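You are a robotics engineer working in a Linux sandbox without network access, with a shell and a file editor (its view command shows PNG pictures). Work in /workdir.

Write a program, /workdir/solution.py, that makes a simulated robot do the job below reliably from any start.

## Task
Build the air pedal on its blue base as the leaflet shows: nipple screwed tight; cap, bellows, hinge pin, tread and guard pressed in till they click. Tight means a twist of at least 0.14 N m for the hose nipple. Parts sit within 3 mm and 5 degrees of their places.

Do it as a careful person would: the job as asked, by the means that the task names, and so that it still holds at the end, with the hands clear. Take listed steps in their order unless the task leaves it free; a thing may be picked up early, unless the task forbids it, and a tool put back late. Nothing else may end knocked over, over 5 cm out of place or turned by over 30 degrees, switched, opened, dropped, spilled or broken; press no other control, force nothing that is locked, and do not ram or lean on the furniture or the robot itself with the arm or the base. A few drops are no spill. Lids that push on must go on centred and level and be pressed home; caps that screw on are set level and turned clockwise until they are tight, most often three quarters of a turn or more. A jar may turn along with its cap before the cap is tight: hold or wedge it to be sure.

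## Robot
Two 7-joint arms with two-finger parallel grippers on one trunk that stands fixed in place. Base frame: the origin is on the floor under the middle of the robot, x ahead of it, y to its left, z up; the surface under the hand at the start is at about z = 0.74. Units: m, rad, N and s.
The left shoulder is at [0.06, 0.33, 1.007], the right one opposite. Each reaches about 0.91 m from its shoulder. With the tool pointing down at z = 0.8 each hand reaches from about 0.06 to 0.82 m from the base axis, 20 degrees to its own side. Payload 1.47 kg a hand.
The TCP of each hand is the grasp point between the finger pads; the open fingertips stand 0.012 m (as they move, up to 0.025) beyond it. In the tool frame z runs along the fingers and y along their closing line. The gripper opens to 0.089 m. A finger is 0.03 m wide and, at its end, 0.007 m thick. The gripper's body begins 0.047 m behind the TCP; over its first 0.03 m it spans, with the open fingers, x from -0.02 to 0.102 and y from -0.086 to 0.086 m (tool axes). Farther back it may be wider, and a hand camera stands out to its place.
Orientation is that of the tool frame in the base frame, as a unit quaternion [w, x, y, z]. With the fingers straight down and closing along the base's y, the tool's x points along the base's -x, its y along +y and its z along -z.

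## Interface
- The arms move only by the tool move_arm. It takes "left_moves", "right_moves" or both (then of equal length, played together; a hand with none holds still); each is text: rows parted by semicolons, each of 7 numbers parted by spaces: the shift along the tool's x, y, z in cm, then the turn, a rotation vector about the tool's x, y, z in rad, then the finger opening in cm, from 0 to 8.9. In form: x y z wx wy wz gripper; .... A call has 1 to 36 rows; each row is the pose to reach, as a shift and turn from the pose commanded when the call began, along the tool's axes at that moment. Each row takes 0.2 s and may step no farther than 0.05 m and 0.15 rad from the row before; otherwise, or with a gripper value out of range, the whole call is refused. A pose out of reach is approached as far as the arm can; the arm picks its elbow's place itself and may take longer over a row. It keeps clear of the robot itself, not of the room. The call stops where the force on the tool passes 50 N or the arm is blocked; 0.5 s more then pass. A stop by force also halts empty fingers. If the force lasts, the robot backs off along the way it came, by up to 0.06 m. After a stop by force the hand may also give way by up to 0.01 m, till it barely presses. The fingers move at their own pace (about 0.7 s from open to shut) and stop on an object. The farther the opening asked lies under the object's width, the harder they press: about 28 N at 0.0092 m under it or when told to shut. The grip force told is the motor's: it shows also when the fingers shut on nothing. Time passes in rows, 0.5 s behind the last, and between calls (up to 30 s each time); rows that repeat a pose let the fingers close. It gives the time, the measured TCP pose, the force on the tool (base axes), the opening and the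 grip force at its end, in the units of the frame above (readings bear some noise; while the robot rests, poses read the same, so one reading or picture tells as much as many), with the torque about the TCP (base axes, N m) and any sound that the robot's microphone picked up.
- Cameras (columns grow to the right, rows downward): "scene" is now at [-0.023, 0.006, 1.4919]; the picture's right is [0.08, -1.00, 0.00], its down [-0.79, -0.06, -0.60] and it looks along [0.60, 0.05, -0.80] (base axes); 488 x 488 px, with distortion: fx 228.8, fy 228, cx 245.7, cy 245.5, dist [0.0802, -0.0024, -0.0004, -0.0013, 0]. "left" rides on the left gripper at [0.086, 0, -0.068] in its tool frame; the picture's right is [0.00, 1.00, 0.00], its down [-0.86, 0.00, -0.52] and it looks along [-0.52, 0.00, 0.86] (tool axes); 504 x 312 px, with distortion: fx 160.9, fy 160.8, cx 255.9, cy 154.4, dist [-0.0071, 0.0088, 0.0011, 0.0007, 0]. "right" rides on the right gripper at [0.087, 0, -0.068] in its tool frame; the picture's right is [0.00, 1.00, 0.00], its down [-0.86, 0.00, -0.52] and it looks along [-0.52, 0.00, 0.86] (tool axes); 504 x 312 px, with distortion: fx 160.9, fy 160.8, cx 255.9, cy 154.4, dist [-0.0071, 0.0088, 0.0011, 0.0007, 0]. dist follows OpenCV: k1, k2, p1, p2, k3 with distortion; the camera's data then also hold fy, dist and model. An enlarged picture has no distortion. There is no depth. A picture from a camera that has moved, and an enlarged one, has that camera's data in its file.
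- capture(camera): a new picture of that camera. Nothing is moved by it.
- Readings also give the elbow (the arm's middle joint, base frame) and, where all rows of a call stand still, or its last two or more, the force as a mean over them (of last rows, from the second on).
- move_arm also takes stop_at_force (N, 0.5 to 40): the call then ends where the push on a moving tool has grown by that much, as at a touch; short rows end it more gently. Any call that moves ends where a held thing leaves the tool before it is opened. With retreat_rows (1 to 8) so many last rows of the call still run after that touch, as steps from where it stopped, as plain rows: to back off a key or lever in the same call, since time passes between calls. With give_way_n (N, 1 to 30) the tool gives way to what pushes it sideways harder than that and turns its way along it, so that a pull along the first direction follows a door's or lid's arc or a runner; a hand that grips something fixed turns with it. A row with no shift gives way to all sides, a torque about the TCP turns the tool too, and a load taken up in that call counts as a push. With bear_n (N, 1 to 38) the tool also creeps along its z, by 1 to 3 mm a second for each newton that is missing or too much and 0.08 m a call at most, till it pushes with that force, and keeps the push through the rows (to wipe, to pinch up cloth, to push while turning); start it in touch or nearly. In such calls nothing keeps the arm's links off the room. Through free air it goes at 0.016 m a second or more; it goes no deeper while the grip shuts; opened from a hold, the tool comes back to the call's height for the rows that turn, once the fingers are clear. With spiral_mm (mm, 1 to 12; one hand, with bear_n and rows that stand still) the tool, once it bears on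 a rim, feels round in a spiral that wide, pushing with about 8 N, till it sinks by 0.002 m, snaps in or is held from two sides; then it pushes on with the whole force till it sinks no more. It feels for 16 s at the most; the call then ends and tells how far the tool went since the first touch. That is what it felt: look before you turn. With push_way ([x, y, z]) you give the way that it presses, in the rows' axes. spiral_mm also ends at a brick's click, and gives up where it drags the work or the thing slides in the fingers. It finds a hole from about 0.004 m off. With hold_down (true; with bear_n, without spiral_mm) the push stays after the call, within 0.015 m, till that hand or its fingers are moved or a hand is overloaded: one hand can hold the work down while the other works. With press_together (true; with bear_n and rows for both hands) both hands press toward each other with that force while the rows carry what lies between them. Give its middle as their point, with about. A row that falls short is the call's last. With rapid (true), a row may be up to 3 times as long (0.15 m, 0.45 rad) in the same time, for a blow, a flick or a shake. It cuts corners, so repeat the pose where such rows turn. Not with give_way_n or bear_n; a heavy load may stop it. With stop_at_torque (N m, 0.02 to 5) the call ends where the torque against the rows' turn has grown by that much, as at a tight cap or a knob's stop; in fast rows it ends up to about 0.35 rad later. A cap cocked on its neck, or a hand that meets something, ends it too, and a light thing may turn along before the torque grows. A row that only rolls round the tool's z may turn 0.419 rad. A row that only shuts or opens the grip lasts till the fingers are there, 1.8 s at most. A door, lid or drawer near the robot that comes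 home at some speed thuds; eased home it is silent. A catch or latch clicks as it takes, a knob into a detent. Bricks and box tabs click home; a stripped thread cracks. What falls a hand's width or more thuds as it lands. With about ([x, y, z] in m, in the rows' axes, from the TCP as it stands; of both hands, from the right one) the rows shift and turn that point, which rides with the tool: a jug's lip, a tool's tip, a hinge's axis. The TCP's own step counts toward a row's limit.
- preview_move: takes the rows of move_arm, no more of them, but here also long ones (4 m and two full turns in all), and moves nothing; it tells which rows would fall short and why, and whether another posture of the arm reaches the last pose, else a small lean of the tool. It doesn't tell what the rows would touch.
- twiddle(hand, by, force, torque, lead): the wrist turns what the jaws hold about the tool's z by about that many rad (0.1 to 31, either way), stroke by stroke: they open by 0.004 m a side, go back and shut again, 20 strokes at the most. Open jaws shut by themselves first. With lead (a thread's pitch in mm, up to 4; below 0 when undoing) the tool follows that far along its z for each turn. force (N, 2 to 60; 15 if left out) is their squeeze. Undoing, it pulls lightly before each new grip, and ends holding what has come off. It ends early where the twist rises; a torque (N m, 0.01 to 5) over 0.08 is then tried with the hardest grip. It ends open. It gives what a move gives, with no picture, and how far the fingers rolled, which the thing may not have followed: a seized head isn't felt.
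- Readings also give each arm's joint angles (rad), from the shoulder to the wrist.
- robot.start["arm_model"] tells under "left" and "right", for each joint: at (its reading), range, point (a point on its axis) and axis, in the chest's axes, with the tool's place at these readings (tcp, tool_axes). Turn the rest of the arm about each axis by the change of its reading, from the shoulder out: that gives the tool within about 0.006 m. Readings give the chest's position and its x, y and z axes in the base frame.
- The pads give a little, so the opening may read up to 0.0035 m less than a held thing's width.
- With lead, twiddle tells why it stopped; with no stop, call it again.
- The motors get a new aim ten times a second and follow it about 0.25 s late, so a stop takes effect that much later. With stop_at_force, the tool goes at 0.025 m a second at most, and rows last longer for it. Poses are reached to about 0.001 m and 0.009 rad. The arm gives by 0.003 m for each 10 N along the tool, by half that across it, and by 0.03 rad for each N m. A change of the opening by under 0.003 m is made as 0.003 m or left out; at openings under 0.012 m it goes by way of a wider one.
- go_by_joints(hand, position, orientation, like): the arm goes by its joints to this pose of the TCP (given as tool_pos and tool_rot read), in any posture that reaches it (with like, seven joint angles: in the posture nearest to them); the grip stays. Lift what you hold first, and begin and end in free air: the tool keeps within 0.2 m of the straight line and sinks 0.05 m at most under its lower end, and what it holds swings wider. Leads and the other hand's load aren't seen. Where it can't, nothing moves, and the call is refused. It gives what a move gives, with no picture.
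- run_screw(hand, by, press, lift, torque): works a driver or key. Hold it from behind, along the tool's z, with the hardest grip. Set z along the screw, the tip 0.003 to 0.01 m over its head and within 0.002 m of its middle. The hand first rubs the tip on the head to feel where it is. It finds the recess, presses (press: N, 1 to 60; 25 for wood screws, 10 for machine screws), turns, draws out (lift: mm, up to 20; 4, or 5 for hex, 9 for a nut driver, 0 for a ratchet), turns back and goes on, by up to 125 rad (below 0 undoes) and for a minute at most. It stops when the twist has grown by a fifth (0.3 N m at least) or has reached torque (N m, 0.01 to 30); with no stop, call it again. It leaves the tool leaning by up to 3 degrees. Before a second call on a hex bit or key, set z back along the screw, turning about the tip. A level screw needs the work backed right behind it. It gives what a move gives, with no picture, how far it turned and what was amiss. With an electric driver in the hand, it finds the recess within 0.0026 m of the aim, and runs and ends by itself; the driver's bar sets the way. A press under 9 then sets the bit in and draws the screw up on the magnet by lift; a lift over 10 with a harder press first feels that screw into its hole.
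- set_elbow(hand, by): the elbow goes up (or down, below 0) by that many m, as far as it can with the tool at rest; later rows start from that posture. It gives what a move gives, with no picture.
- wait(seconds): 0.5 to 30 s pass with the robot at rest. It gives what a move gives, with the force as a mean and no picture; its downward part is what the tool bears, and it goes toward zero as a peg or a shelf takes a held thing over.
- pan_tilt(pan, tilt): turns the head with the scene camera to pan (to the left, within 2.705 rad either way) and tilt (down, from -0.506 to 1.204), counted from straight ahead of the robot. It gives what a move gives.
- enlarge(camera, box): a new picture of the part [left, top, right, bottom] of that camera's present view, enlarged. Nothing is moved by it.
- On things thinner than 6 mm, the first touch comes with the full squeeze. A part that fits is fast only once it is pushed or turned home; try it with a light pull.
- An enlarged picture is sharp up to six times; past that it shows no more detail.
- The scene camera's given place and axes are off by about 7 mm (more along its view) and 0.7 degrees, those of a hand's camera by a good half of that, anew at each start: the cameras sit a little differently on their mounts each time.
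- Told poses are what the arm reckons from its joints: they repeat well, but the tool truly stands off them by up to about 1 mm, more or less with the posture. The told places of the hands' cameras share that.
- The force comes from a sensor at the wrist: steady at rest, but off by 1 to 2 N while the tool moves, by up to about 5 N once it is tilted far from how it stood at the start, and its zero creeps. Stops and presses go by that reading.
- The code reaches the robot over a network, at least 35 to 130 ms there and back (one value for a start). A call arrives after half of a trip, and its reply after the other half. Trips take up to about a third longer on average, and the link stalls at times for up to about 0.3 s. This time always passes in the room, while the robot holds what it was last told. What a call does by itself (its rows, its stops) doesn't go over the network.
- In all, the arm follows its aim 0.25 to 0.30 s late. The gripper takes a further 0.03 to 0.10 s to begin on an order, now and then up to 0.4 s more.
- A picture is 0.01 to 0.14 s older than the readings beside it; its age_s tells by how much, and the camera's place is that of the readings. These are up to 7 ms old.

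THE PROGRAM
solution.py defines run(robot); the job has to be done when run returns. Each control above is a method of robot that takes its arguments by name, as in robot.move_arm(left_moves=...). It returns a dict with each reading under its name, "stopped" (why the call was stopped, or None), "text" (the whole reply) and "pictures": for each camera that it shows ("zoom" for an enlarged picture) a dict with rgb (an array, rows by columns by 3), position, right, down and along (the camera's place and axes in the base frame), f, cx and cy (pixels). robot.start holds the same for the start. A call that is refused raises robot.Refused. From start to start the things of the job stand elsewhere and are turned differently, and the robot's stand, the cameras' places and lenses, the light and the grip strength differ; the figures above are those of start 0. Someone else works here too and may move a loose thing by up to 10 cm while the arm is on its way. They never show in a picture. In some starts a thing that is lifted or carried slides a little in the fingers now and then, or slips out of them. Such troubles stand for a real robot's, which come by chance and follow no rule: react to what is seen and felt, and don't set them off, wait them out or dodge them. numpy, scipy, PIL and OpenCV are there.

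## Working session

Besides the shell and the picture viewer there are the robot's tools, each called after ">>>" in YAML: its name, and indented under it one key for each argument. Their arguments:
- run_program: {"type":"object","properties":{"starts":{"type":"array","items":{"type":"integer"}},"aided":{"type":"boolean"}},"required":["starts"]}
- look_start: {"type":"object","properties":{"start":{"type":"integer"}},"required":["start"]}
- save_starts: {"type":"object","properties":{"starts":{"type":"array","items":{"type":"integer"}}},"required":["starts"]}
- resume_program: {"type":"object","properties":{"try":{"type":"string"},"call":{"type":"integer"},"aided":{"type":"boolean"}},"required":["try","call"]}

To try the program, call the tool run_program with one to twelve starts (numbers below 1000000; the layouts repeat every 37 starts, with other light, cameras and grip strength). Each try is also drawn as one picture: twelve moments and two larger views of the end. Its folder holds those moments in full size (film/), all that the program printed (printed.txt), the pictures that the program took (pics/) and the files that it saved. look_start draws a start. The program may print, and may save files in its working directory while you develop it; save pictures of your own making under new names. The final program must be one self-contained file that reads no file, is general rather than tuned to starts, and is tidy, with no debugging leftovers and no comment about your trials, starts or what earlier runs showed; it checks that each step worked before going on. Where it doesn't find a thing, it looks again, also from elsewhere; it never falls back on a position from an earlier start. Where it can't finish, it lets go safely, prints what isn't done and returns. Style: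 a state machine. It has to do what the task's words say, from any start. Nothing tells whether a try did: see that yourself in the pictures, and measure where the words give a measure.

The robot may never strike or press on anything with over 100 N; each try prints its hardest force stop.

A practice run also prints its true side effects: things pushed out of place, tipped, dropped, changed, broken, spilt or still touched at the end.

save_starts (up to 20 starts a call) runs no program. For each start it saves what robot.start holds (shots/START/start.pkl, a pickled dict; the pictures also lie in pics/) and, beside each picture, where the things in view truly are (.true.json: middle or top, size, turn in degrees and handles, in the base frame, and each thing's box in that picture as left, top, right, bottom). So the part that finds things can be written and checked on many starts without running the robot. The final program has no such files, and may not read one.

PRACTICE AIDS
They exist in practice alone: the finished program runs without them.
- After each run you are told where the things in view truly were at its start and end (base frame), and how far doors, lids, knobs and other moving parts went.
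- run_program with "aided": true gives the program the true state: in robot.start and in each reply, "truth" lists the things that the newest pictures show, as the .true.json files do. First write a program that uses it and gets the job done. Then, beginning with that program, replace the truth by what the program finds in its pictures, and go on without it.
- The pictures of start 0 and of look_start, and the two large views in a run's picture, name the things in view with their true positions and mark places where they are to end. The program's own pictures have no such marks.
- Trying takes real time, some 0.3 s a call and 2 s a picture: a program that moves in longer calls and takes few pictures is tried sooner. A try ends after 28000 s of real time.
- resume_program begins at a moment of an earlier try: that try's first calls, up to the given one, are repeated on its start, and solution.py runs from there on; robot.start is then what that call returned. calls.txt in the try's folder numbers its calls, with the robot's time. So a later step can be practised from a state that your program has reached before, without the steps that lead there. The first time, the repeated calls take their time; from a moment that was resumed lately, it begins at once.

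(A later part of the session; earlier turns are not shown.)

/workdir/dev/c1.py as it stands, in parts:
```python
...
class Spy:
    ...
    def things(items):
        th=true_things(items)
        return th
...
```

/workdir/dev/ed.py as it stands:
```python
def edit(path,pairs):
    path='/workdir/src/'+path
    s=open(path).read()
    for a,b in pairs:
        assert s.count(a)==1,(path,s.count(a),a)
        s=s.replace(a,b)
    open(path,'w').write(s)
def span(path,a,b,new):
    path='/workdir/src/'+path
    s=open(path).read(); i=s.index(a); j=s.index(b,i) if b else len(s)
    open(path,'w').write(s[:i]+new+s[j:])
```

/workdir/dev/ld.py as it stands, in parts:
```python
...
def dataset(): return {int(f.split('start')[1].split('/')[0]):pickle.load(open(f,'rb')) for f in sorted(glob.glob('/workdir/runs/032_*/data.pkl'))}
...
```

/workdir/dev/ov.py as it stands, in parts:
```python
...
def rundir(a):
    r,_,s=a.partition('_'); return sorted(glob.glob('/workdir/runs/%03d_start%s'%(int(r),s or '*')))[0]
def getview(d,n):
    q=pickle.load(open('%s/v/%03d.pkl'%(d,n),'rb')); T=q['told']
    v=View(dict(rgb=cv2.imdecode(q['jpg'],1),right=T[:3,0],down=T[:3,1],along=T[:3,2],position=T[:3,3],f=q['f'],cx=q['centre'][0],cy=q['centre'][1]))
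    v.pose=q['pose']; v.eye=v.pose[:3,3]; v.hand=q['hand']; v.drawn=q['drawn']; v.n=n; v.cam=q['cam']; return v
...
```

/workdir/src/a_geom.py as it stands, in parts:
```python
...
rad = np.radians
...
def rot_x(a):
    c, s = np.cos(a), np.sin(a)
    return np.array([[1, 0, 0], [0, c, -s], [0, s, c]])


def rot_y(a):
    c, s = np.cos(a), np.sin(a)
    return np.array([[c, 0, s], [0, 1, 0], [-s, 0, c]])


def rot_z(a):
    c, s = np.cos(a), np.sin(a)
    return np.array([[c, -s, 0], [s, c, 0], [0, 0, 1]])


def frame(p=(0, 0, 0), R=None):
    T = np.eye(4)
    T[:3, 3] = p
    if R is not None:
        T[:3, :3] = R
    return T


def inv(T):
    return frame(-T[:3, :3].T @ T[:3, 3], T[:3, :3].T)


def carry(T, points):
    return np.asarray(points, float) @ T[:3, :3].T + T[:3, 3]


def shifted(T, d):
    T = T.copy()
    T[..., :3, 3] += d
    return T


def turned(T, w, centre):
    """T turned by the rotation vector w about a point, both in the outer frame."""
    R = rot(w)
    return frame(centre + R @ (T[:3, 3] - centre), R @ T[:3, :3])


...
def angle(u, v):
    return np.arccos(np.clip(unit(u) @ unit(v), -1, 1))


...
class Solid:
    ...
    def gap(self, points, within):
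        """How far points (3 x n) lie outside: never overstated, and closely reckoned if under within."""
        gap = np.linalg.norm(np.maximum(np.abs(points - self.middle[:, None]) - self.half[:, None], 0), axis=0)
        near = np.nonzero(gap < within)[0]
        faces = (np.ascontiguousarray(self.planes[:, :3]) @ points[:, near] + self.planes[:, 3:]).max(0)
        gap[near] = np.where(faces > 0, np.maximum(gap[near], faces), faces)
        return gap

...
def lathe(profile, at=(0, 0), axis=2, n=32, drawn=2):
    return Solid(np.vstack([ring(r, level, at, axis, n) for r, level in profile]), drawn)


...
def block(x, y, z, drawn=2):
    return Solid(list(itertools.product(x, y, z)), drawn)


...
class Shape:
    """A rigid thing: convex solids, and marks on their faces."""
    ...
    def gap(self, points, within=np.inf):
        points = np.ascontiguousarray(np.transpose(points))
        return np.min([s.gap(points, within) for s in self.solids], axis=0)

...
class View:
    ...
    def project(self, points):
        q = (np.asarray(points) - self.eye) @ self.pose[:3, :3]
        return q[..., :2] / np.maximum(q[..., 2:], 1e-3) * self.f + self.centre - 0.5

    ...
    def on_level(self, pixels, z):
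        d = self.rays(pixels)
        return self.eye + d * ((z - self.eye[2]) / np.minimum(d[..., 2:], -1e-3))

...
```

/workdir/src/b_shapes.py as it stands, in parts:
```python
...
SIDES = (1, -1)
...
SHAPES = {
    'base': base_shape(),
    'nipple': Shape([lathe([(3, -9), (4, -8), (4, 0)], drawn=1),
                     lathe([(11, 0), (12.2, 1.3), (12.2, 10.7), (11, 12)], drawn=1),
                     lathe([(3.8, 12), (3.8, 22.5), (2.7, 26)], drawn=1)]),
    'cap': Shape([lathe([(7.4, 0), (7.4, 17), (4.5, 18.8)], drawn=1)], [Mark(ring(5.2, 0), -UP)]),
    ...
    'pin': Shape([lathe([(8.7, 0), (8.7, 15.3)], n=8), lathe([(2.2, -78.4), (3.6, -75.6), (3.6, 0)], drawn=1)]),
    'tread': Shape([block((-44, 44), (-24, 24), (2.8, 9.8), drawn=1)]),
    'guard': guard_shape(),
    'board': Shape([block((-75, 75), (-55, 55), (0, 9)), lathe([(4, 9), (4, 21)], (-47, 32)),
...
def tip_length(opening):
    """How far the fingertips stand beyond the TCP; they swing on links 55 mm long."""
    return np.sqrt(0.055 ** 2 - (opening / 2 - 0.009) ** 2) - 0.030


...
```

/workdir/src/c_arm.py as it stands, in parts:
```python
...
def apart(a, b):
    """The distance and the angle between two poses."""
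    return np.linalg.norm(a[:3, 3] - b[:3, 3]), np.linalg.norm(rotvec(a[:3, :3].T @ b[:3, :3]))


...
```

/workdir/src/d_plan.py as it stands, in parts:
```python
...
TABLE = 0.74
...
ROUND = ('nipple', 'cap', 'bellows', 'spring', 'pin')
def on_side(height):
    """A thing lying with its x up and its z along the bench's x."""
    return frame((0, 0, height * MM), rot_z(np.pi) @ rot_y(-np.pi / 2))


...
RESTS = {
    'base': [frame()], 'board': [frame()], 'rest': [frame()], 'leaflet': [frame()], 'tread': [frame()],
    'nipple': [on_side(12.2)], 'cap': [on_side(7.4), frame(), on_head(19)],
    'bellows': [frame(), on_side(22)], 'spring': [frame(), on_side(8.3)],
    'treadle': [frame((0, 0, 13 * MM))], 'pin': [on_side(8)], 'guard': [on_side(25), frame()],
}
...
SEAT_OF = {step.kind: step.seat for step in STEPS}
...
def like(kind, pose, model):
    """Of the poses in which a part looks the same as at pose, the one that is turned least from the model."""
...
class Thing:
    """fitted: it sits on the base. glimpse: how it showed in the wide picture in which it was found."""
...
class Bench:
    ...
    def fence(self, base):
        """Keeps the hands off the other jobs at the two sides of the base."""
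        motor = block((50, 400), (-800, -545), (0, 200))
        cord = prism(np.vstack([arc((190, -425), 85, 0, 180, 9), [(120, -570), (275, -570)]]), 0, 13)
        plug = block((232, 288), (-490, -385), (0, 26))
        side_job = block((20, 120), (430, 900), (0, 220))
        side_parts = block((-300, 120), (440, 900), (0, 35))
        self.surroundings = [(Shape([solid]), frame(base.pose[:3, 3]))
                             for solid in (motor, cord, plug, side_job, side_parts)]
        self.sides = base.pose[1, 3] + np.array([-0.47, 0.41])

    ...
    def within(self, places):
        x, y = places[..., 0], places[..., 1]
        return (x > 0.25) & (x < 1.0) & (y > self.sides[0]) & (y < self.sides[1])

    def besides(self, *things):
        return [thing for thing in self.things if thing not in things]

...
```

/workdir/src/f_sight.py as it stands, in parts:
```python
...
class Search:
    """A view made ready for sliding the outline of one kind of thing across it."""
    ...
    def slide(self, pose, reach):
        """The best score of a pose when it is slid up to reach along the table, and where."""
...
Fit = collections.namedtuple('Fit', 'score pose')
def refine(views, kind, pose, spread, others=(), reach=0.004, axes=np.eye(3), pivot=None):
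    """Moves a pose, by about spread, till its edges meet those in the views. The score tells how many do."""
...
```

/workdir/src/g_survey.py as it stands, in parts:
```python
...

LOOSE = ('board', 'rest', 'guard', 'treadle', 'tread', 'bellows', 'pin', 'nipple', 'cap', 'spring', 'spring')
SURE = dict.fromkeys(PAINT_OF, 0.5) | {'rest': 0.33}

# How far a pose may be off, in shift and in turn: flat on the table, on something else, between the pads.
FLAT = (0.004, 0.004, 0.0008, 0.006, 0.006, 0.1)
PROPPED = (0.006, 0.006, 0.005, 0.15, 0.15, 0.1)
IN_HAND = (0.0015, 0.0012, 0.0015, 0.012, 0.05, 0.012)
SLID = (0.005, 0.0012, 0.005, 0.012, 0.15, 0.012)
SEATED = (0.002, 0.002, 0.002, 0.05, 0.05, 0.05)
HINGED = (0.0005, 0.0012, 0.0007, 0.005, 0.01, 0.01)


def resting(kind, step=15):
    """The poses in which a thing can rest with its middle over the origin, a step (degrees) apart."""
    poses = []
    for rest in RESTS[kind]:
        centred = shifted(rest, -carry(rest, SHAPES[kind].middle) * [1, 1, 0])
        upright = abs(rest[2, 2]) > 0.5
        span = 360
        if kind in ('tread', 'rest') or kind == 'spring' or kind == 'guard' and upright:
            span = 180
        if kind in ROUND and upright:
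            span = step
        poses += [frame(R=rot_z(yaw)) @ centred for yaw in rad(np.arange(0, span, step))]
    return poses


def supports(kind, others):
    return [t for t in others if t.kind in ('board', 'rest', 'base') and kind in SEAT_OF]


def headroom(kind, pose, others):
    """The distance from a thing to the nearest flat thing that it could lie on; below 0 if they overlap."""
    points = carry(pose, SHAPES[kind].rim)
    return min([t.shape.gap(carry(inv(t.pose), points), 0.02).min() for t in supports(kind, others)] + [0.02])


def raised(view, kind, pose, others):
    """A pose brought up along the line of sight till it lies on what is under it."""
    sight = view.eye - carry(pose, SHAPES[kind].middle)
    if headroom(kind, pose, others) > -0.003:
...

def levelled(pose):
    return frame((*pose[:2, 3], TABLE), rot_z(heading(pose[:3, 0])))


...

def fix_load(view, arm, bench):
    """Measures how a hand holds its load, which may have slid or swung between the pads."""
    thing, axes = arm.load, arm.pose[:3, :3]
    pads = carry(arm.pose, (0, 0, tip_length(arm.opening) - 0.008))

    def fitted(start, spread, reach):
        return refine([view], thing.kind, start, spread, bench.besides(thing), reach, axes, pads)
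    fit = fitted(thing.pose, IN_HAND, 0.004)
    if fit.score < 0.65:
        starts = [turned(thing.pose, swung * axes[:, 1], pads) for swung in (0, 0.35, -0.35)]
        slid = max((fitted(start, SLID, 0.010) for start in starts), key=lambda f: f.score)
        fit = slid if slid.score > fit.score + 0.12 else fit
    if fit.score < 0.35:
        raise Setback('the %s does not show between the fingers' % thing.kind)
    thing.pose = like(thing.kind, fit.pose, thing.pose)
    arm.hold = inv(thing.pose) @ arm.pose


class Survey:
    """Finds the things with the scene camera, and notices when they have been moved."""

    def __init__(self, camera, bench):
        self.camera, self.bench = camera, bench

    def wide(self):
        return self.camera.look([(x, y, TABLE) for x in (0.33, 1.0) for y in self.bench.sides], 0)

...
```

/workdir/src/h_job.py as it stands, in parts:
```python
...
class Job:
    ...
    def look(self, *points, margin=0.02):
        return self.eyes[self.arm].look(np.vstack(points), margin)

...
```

View /tmp/m.png

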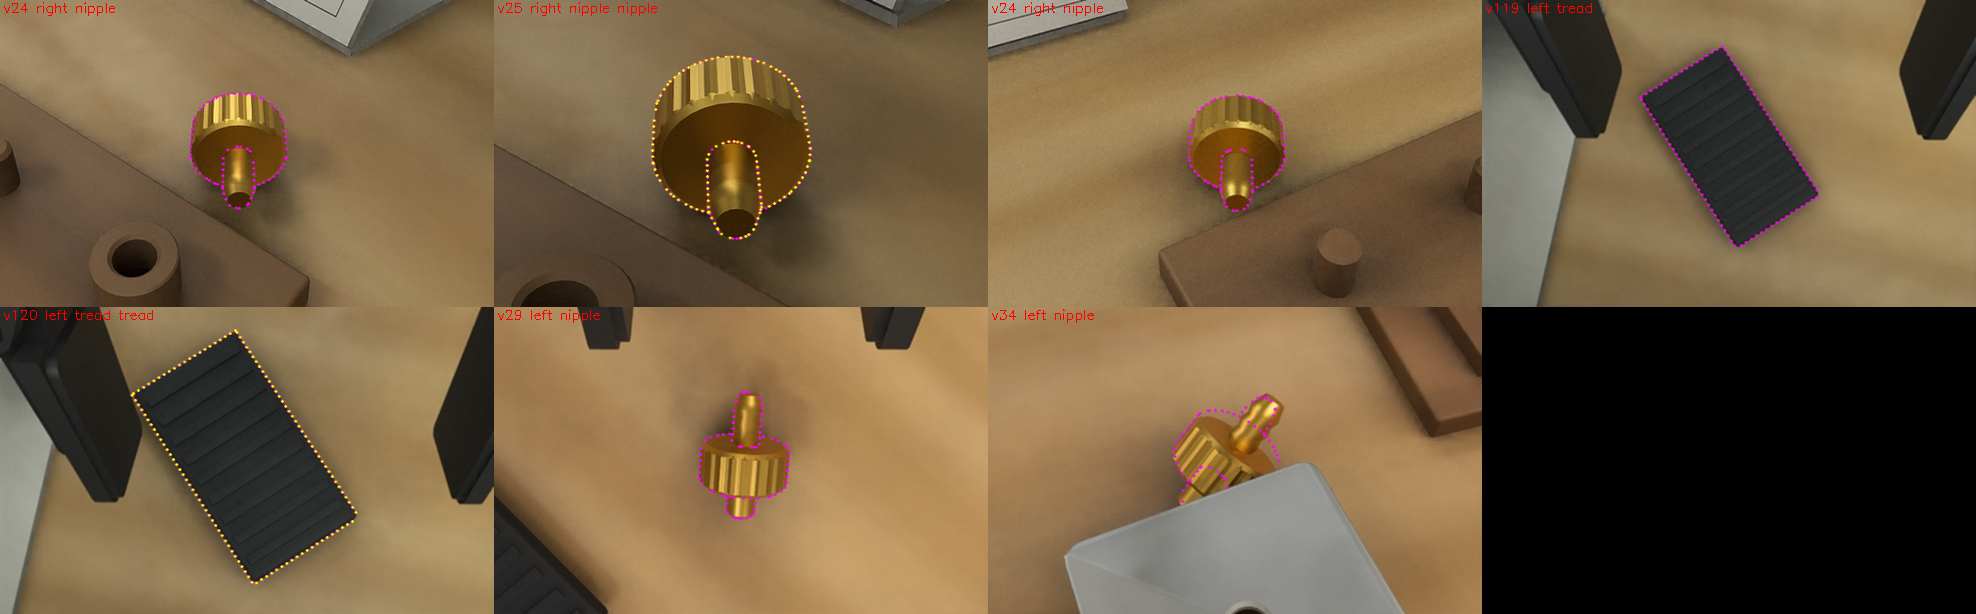

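```bash
cd /workdir; cp -r src /tmp/src_034; cat > /tmp/e.py <<'E'
exec(open('/workdir/dev/ed.py').read())
edit('b_shapes.py',[
("""                     lathe([(3.8, 12), (3.8, 22.5), (2.7, 26)], drawn=1)]),""",
"""                     lathe([(3.8, 12), (3.8, 22.5), (2.7, 26)], drawn=1)]),"""),
("""    'tread': Shape([block((-44, 44), (-24, 24), (2.8, 9.8), drawn=1)]),""",
"""    'tread': Shape([block((-44, 44), (-24, 24), (2.8, 9.8), drawn=1)]
                   + [lathe([(3, 0), (4, 2.8)], (s * 28, 0), n=8, drawn=0) for s in SIDES]),"""),
])
span('g_survey.py','LOOSE =','def levelled','''LOOSE = ('board', 'rest', 'guard', 'treadle', 'tread', 'bellows', 'pin', 'nipple', 'cap', 'spring', 'spring')
LIKELY, SURE = 0.58, 0.85

# How far a pose may be off, in shift and in turn: flat on a top, leaning on something, between the pads, fitted.
FLAT = (0.004, 0.004, 0.0008, 0.006, 0.006, 0.1)
PROPPED = (0.006, 0.006, 0.005, 0.15, 0.15, 0.1)
IN_HAND = (0.0006, 0.001, 0.0006, 0.006, 0.012, 0.006)
SEATED = (0.002, 0.002, 0.002, 0.05, 0.05, 0.05)
HINGED = (0.0005, 0.0012, 0.0007, 0.005, 0.01, 0.01)

# Further ways in which a part may lie after a fall.
TUMBLES = {
    'nipple': [rot_y(rad(tilt)) @ on_side(0)[:3, :3] for tilt in (-42, 31.5)],
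    'pin': [rot_y(rad(-3.3)) @ on_side(0)[:3, :3]],
    'guard': [rot_x(np.pi / 2), rot_x(np.pi)],
    'treadle': [rot_x(np.pi / 2), rot_x(-np.pi / 2)],
}


def resting(kind, rests, step=15):
    """A thing in each of the rests with its middle over the origin, at headings a step (degrees) apart."""
    shape, poses = SHAPES[kind], []
    for rest in rests:
        centred = shifted(rest, -np.r_[carry(rest, shape.middle)[:2], carry(rest, shape.corners)[:, 2].min()])
        upright = abs(rest[2, 2]) > 0.9
        span = 360
        if kind in ('tread', 'rest', 'spring') or kind == 'guard' and upright:
            span = 180
        if kind in ROUND and upright:
            span = step
        poses += [frame(R=rot_z(yaw)) @ centred for yaw in rad(np.arange(0, span, step))]
    return poses


def headroom(kind, pose, others):
    """The distance from a part to the nearest thing that it could lean on; below 0 if they overlap."""
    shape, gaps = SHAPES[kind], [0.02]
    for other in others if kind in SEAT_OF else ():
        if np.linalg.norm(other.middle - carry(pose, shape.middle)) < other.shape.radius + shape.radius:
            across = inv(other.pose) @ pose
            gaps += [other.shape.gap(carry(across, shape.rim), 0.02).min(),
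                     shape.gap(carry(inv(across), other.shape.rim), 0.02).min()]
    return min(gaps)


def settled(view, kind, pose, others, give=0.0003):
    """A pose moved along the line of sight till it lies on the table or on what is under it."""
    sight = view.eye - carry(pose, SHAPES[kind].middle)
    lowest = carry(pose, SHAPES[kind].corners)[:, 2].min() - TABLE
    steps = [shifted(pose, sight / sight[2] * (rise - lowest)) for rise in np.arange(0, 0.05, 0.001)]
    return next((step for step in steps if headroom(kind, step, others) > -give), steps[0])


def lies_flat(kind, pose):
    """Whether a pose is one in which a thing rests on a level top."""
    rests = [rest[:3, :3] for rest in RESTS[kind]] + TUMBLES.get(kind, [])
    if kind in ROUND:
        return any(abs(np.arccos(np.clip(pose[2, 2], -1, 1)) - np.arccos(R[2, 2])) < 0.025 for R in rests)
    return any(angle(pose[2, :3], R[2]) < 0.025 for R in rests)


def leeway(kind, pose):
    return FLAT if lies_flat(kind, pose) else PROPPED


def match(search, guesses, reach, others, expected=None):
    """The best fit near any of the guesses. Its score counts paint and edges; an unexpected rest scores less."""
    view, kind = search.view, search.kind
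    slope = (RESTS[kind][0] if expected is None else expected)[2, 2]
    span = max(0.002, 0.1 * SHAPES[kind].radius)

    def judged(pose, spread, doubt):
        fit = refine([view], kind, pose, spread, others, span)
        doubt += 0.07 * (abs(fit.pose[2, 2] - slope) > 0.3)
        return Fit((fit.score + search.slide(fit.pose, 0)[0]) / 2 - doubt, fit.pose)
    slid = sorted((search.slide(guess, reach) for guess in guesses), key=lambda found: -found[0])
    slid = slid[:3] + [found for found in slid[3:] if abs(found[1][2, 2] - slope) < 0.3][:1]
    starts = [pose for score, pose in slid if score > max(0.2, 0.8 * slid[0][0])]
    fits = [Fit(0.0, None)]
    for pose in starts:
        low = settled(view, kind, pose, others, 0.003)
        if low[2, 3] > settled(view, kind, pose, ())[2, 3] + 0.002:
            low = settled(view, kind, pose, others)
        fits.append(judged(low, leeway(kind, low), 0))
    flat = best_of(fits)
    if flat.score and kind in SEAT_OF and (flat.score < SURE or headroom(kind, flat.pose, others) < 0.002):
        middle = carry(flat.pose, SHAPES[kind].middle)
        for lean in [0 * X] + [0.3 * rot_z(a) @ X for a in rad(np.arange(0, 360, 60))]:
            fit = judged(settled(view, kind, turned(flat.pose, lean, middle), others), PROPPED, 0.08)
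            fits.append(judged(settled(view, kind, fit.pose, others, 0.001), np.multiply(PROPPED, 0.3), 0.08))
    return best_of(fits)


def best_of(fits):
    return max(fits, key=lambda fit: fit.score)


def hunt(view, kind, bench, others, count=4):
    """Fits for a kind of thing anywhere in a view, the best first."""
    poses, fits = resting(kind, RESTS[kind]), []
    level = TABLE + carry(poses[0], SHAPES[kind].middle)[2]
    centre = view.on_level((view.width / 2, view.height / 2), level)
    reach = SHAPES[kind].radius * (1.1 if kind in ('pin', 'guard') else 0.6)
    for spot in Search(view, kind, centre, others).spots(level, bench.within)[:count]:
        search = Search(view, kind, spot, others)
        fits.append(Fit(*max((search.slide(shifted(pose, (*spot[:2], TABLE)), reach) for pose in poses),
                             key=lambda found: found[0])))
    return sorted((fit for fit in fits if fit.score > 0.2), key=lambda fit: -fit.score)


def seek(view, kind, pose, reach, others, known=True):
    """The best fit, however the thing may rest, within reach of where it was seen or guessed to be."""
    middle = carry(pose, SHAPES[kind].middle)
    search = Search(view, kind, middle, others)

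    def around(rests):
        guesses = resting(kind, rests)
        spots = [view.on_level(view.project(middle), TABLE + carry(guess, SHAPES[kind].middle)[2]) for guess in guesses]
        return [shifted(guess, (*spot[:2], TABLE)) for guess, spot in zip(guesses, spots)]
    expected = pose if known else None
    fit = match(search, [pose] + around(RESTS[kind]), reach, others, expected)
    if kind in TUMBLES and (fit.score < SURE or kind == 'pin'):
        fit = best_of([fit, match(search, around([frame(R=R) for R in TUMBLES[kind]]), reach, others, expected)])
    return fit


def find(camera, view, kind, bench):
    """Looks closely at the likely places in a view for a thing that is not known yet."""
    fit = Fit(0.0, None)
    for rough in hunt(view, kind, bench, bench.things):
        close = camera.look(carry(rough.pose, SHAPES[kind].corners), 0.025)
        fit = best_of([fit, seek(close, kind, rough.pose, 0.012 + 0.2 * SHAPES[kind].radius, bench.things, False)])
        if fit.score > 0.75:
            break
    if fit.score < (0.35 if kind == 'rest' else LIKELY):
        return None
    bench.things.append(Thing(kind, fit.pose))
    return bench.things[-1]


''')
span('g_survey.py','def fix_load','class Survey','''def fix_load(view, arm, bench):
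    """Trims the hold of a hand by how its load shows in a view, so that the camera's own error drops out."""
    thing, axes = arm.load, arm.pose[:3, :3]
    pads = carry(arm.pose, (0, 0, tip_length(arm.opening) - 0.008))
    taken = arm.pose @ inv(arm.first_hold)
    fit = refine([view], thing.kind, taken, IN_HAND, bench.besides(thing), 0.003, axes, pads)
    thing.pose = like(thing.kind, fit.pose, taken) if fit.score > 0.55 else taken
    arm.hold = inv(thing.pose) @ arm.pose


''')
edit('d_plan.py',[("(x > 0.25) & (x < 1.0)","(x > 0.29) & (x < 1.0)"),("np.array([-0.47, 0.41])","np.array([-0.47, 0.385])")])
E
python3 /tmp/e.py; cat > /tmp/a.py <<'E'
exec(open('/workdir/dev/st.py').read())
D=dataset(); d=D[3710]; print(d.keys()); print([(l['cam'],l['tag']) for l in d['log']])
v=getview(rundir('34_21'),12)
for px in ((20,425),(250,432),(480,440),(70,135),(10,300)): print(px,v.on_level(px,TABLE))
E
python3 /tmp/a.py; sed -n 1,60p dev/sv.py | cut -c1-200
```

```text
dict_keys(['log', 'items'])
[('scene', 'tile'), ('scene', 'tile'), ('scene', 'tile'), ('left', 'calib'), ('left', 'calib'), ('left', 'calib'), ('right', 'calib'), ('right', 'calib'), ('right', 'calib'), ('right', 'spring'), ('right', 'cap'), ('right', 'pin'), ('right', 'nipple'), ('right', 'spring'), ('left', 'guard'), ('left', 'bellows'), ('left', 'tread')]
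(20, 425) [0.2183 0.2476 0.74  ]
(250, 432) [ 0.211  -0.1219  0.74  ]
(480, 440) [ 0.2023 -0.4837  0.74  ]
(70, 135) [0.97   0.2871 0.74  ]
(10, 300) [0.4506 0.3215 0.74  ]
exec(open('/workdir/dev/ld.py').read())
D=dataset(); M=pickle.load(open('dev/mounts.pkl','rb')); ims=[]
class FakeCam(Camera):
    def __init__(s,d,mount):
        s.tiles=[View(l['data']) for l in d['log'][:3]]; w=dict(d['log'][0]['data']); w.update(f=228.8,cx=245,cy=245); s.whole=View(w); s.arm=None; s.mount=mount; s.name='scene'; s.robot=s; s.w=w
    def enlarge(s,camera,box):
        k=488/(box[2]-box[0]); w=dict(s.w); w.update(f=228.8*k,cx=(245-box[0])*k,cy=(245-box[1])*k); v=View(w)
        g=np.stack(np.meshgrid(np.arange(488),np.arange(488)),-1); P=v.eye+v.rays(g); out=np.zeros((488,488,3),np.uint8)+120
        c=v.eye+v.rays([244,244])
        for t in sorted(s.tiles,key=lambda t:-np.abs(t.project(c)-244).max()):
            p=t.project(P).astype(np.float32); m=t.inside(p); im=cv2.remap(cv2.GaussianBlur(t.rgb,(0,0),max(0.01,0.4*t.f/v.f)),p[...,0],p[...,1],cv2.INTER_LINEAR); out[m]=im[m]
        w['rgb']=out; return {'pictures':{'zoom':w}}
for s in map(int,sys.argv[1:] or D):
    d=D[s]; items=d['items']+[t for l in d['log'] for t in (l['truth'] or [])]; T=true_things(d['items'])+true_things(items)
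    b=Bench(); t0=time.time(); o=''; sv=Survey(FakeCam(d,M[s]['scene']),b); sv.log=[]
    L=[t for t in items if t['name']=='leaflet'][0]; R=rot_z(rad(L['yaw']+90)); LT=frame(np.array([*L['centre'][:2],TABLE])-R@[0.095,0,0],R)
    w=sv.wide()
    for kind in ('base',)+LOOSE:
        n=len(sv.log); p=sv.find(w,kind,b.things); o+=' '+kind[:4]+kind[6:7]+''.join(' %.2f/%.2f'%l[1:] for l in sv.log[n:])
        if p is None: o+=' NONE'; continue
        t=Thing(kind,p); b.things.append(t)
        if kind=='base':
            b.fence(t); f=sv.leaflet(w,t); b.things.append(Thing('leaflet',f.pose if f.score else LT)); o+=' leaf %.2f(%.0f)'%(f.score,apart(b.things[-1].pose,LT)[0]*1000); w=sv.wide()
        c=min([q for q in T if q.kind==kind],key=lambda q:np.linalg.norm(q.middle-t.middle))
        e=np.linalg.norm(c.middle-t.middle)*1000; a=min(np.degrees(apart(c.pose@tw,t.pose)[1]) for tw in (twins(kind) if kind in PARTS else twins('tread')))
        if kind in ROUND: a=np.degrees(angle(c.pose[:3,2],t.pose[:3,2])); a=min(a,180-a) if kind=='spring' else a
        o+=('(%.0fmm %.0f°)'%(e,a) if e>4.5 or a>8 else '')
    print(s,'%.0fs'%(time.time()-t0),o,flush=True)
    ims+=[overlay(w,[(t.shape,t.pose) for t in b.things],2,spacing=2)[150:850]]
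tile(ims[:6],2)
```

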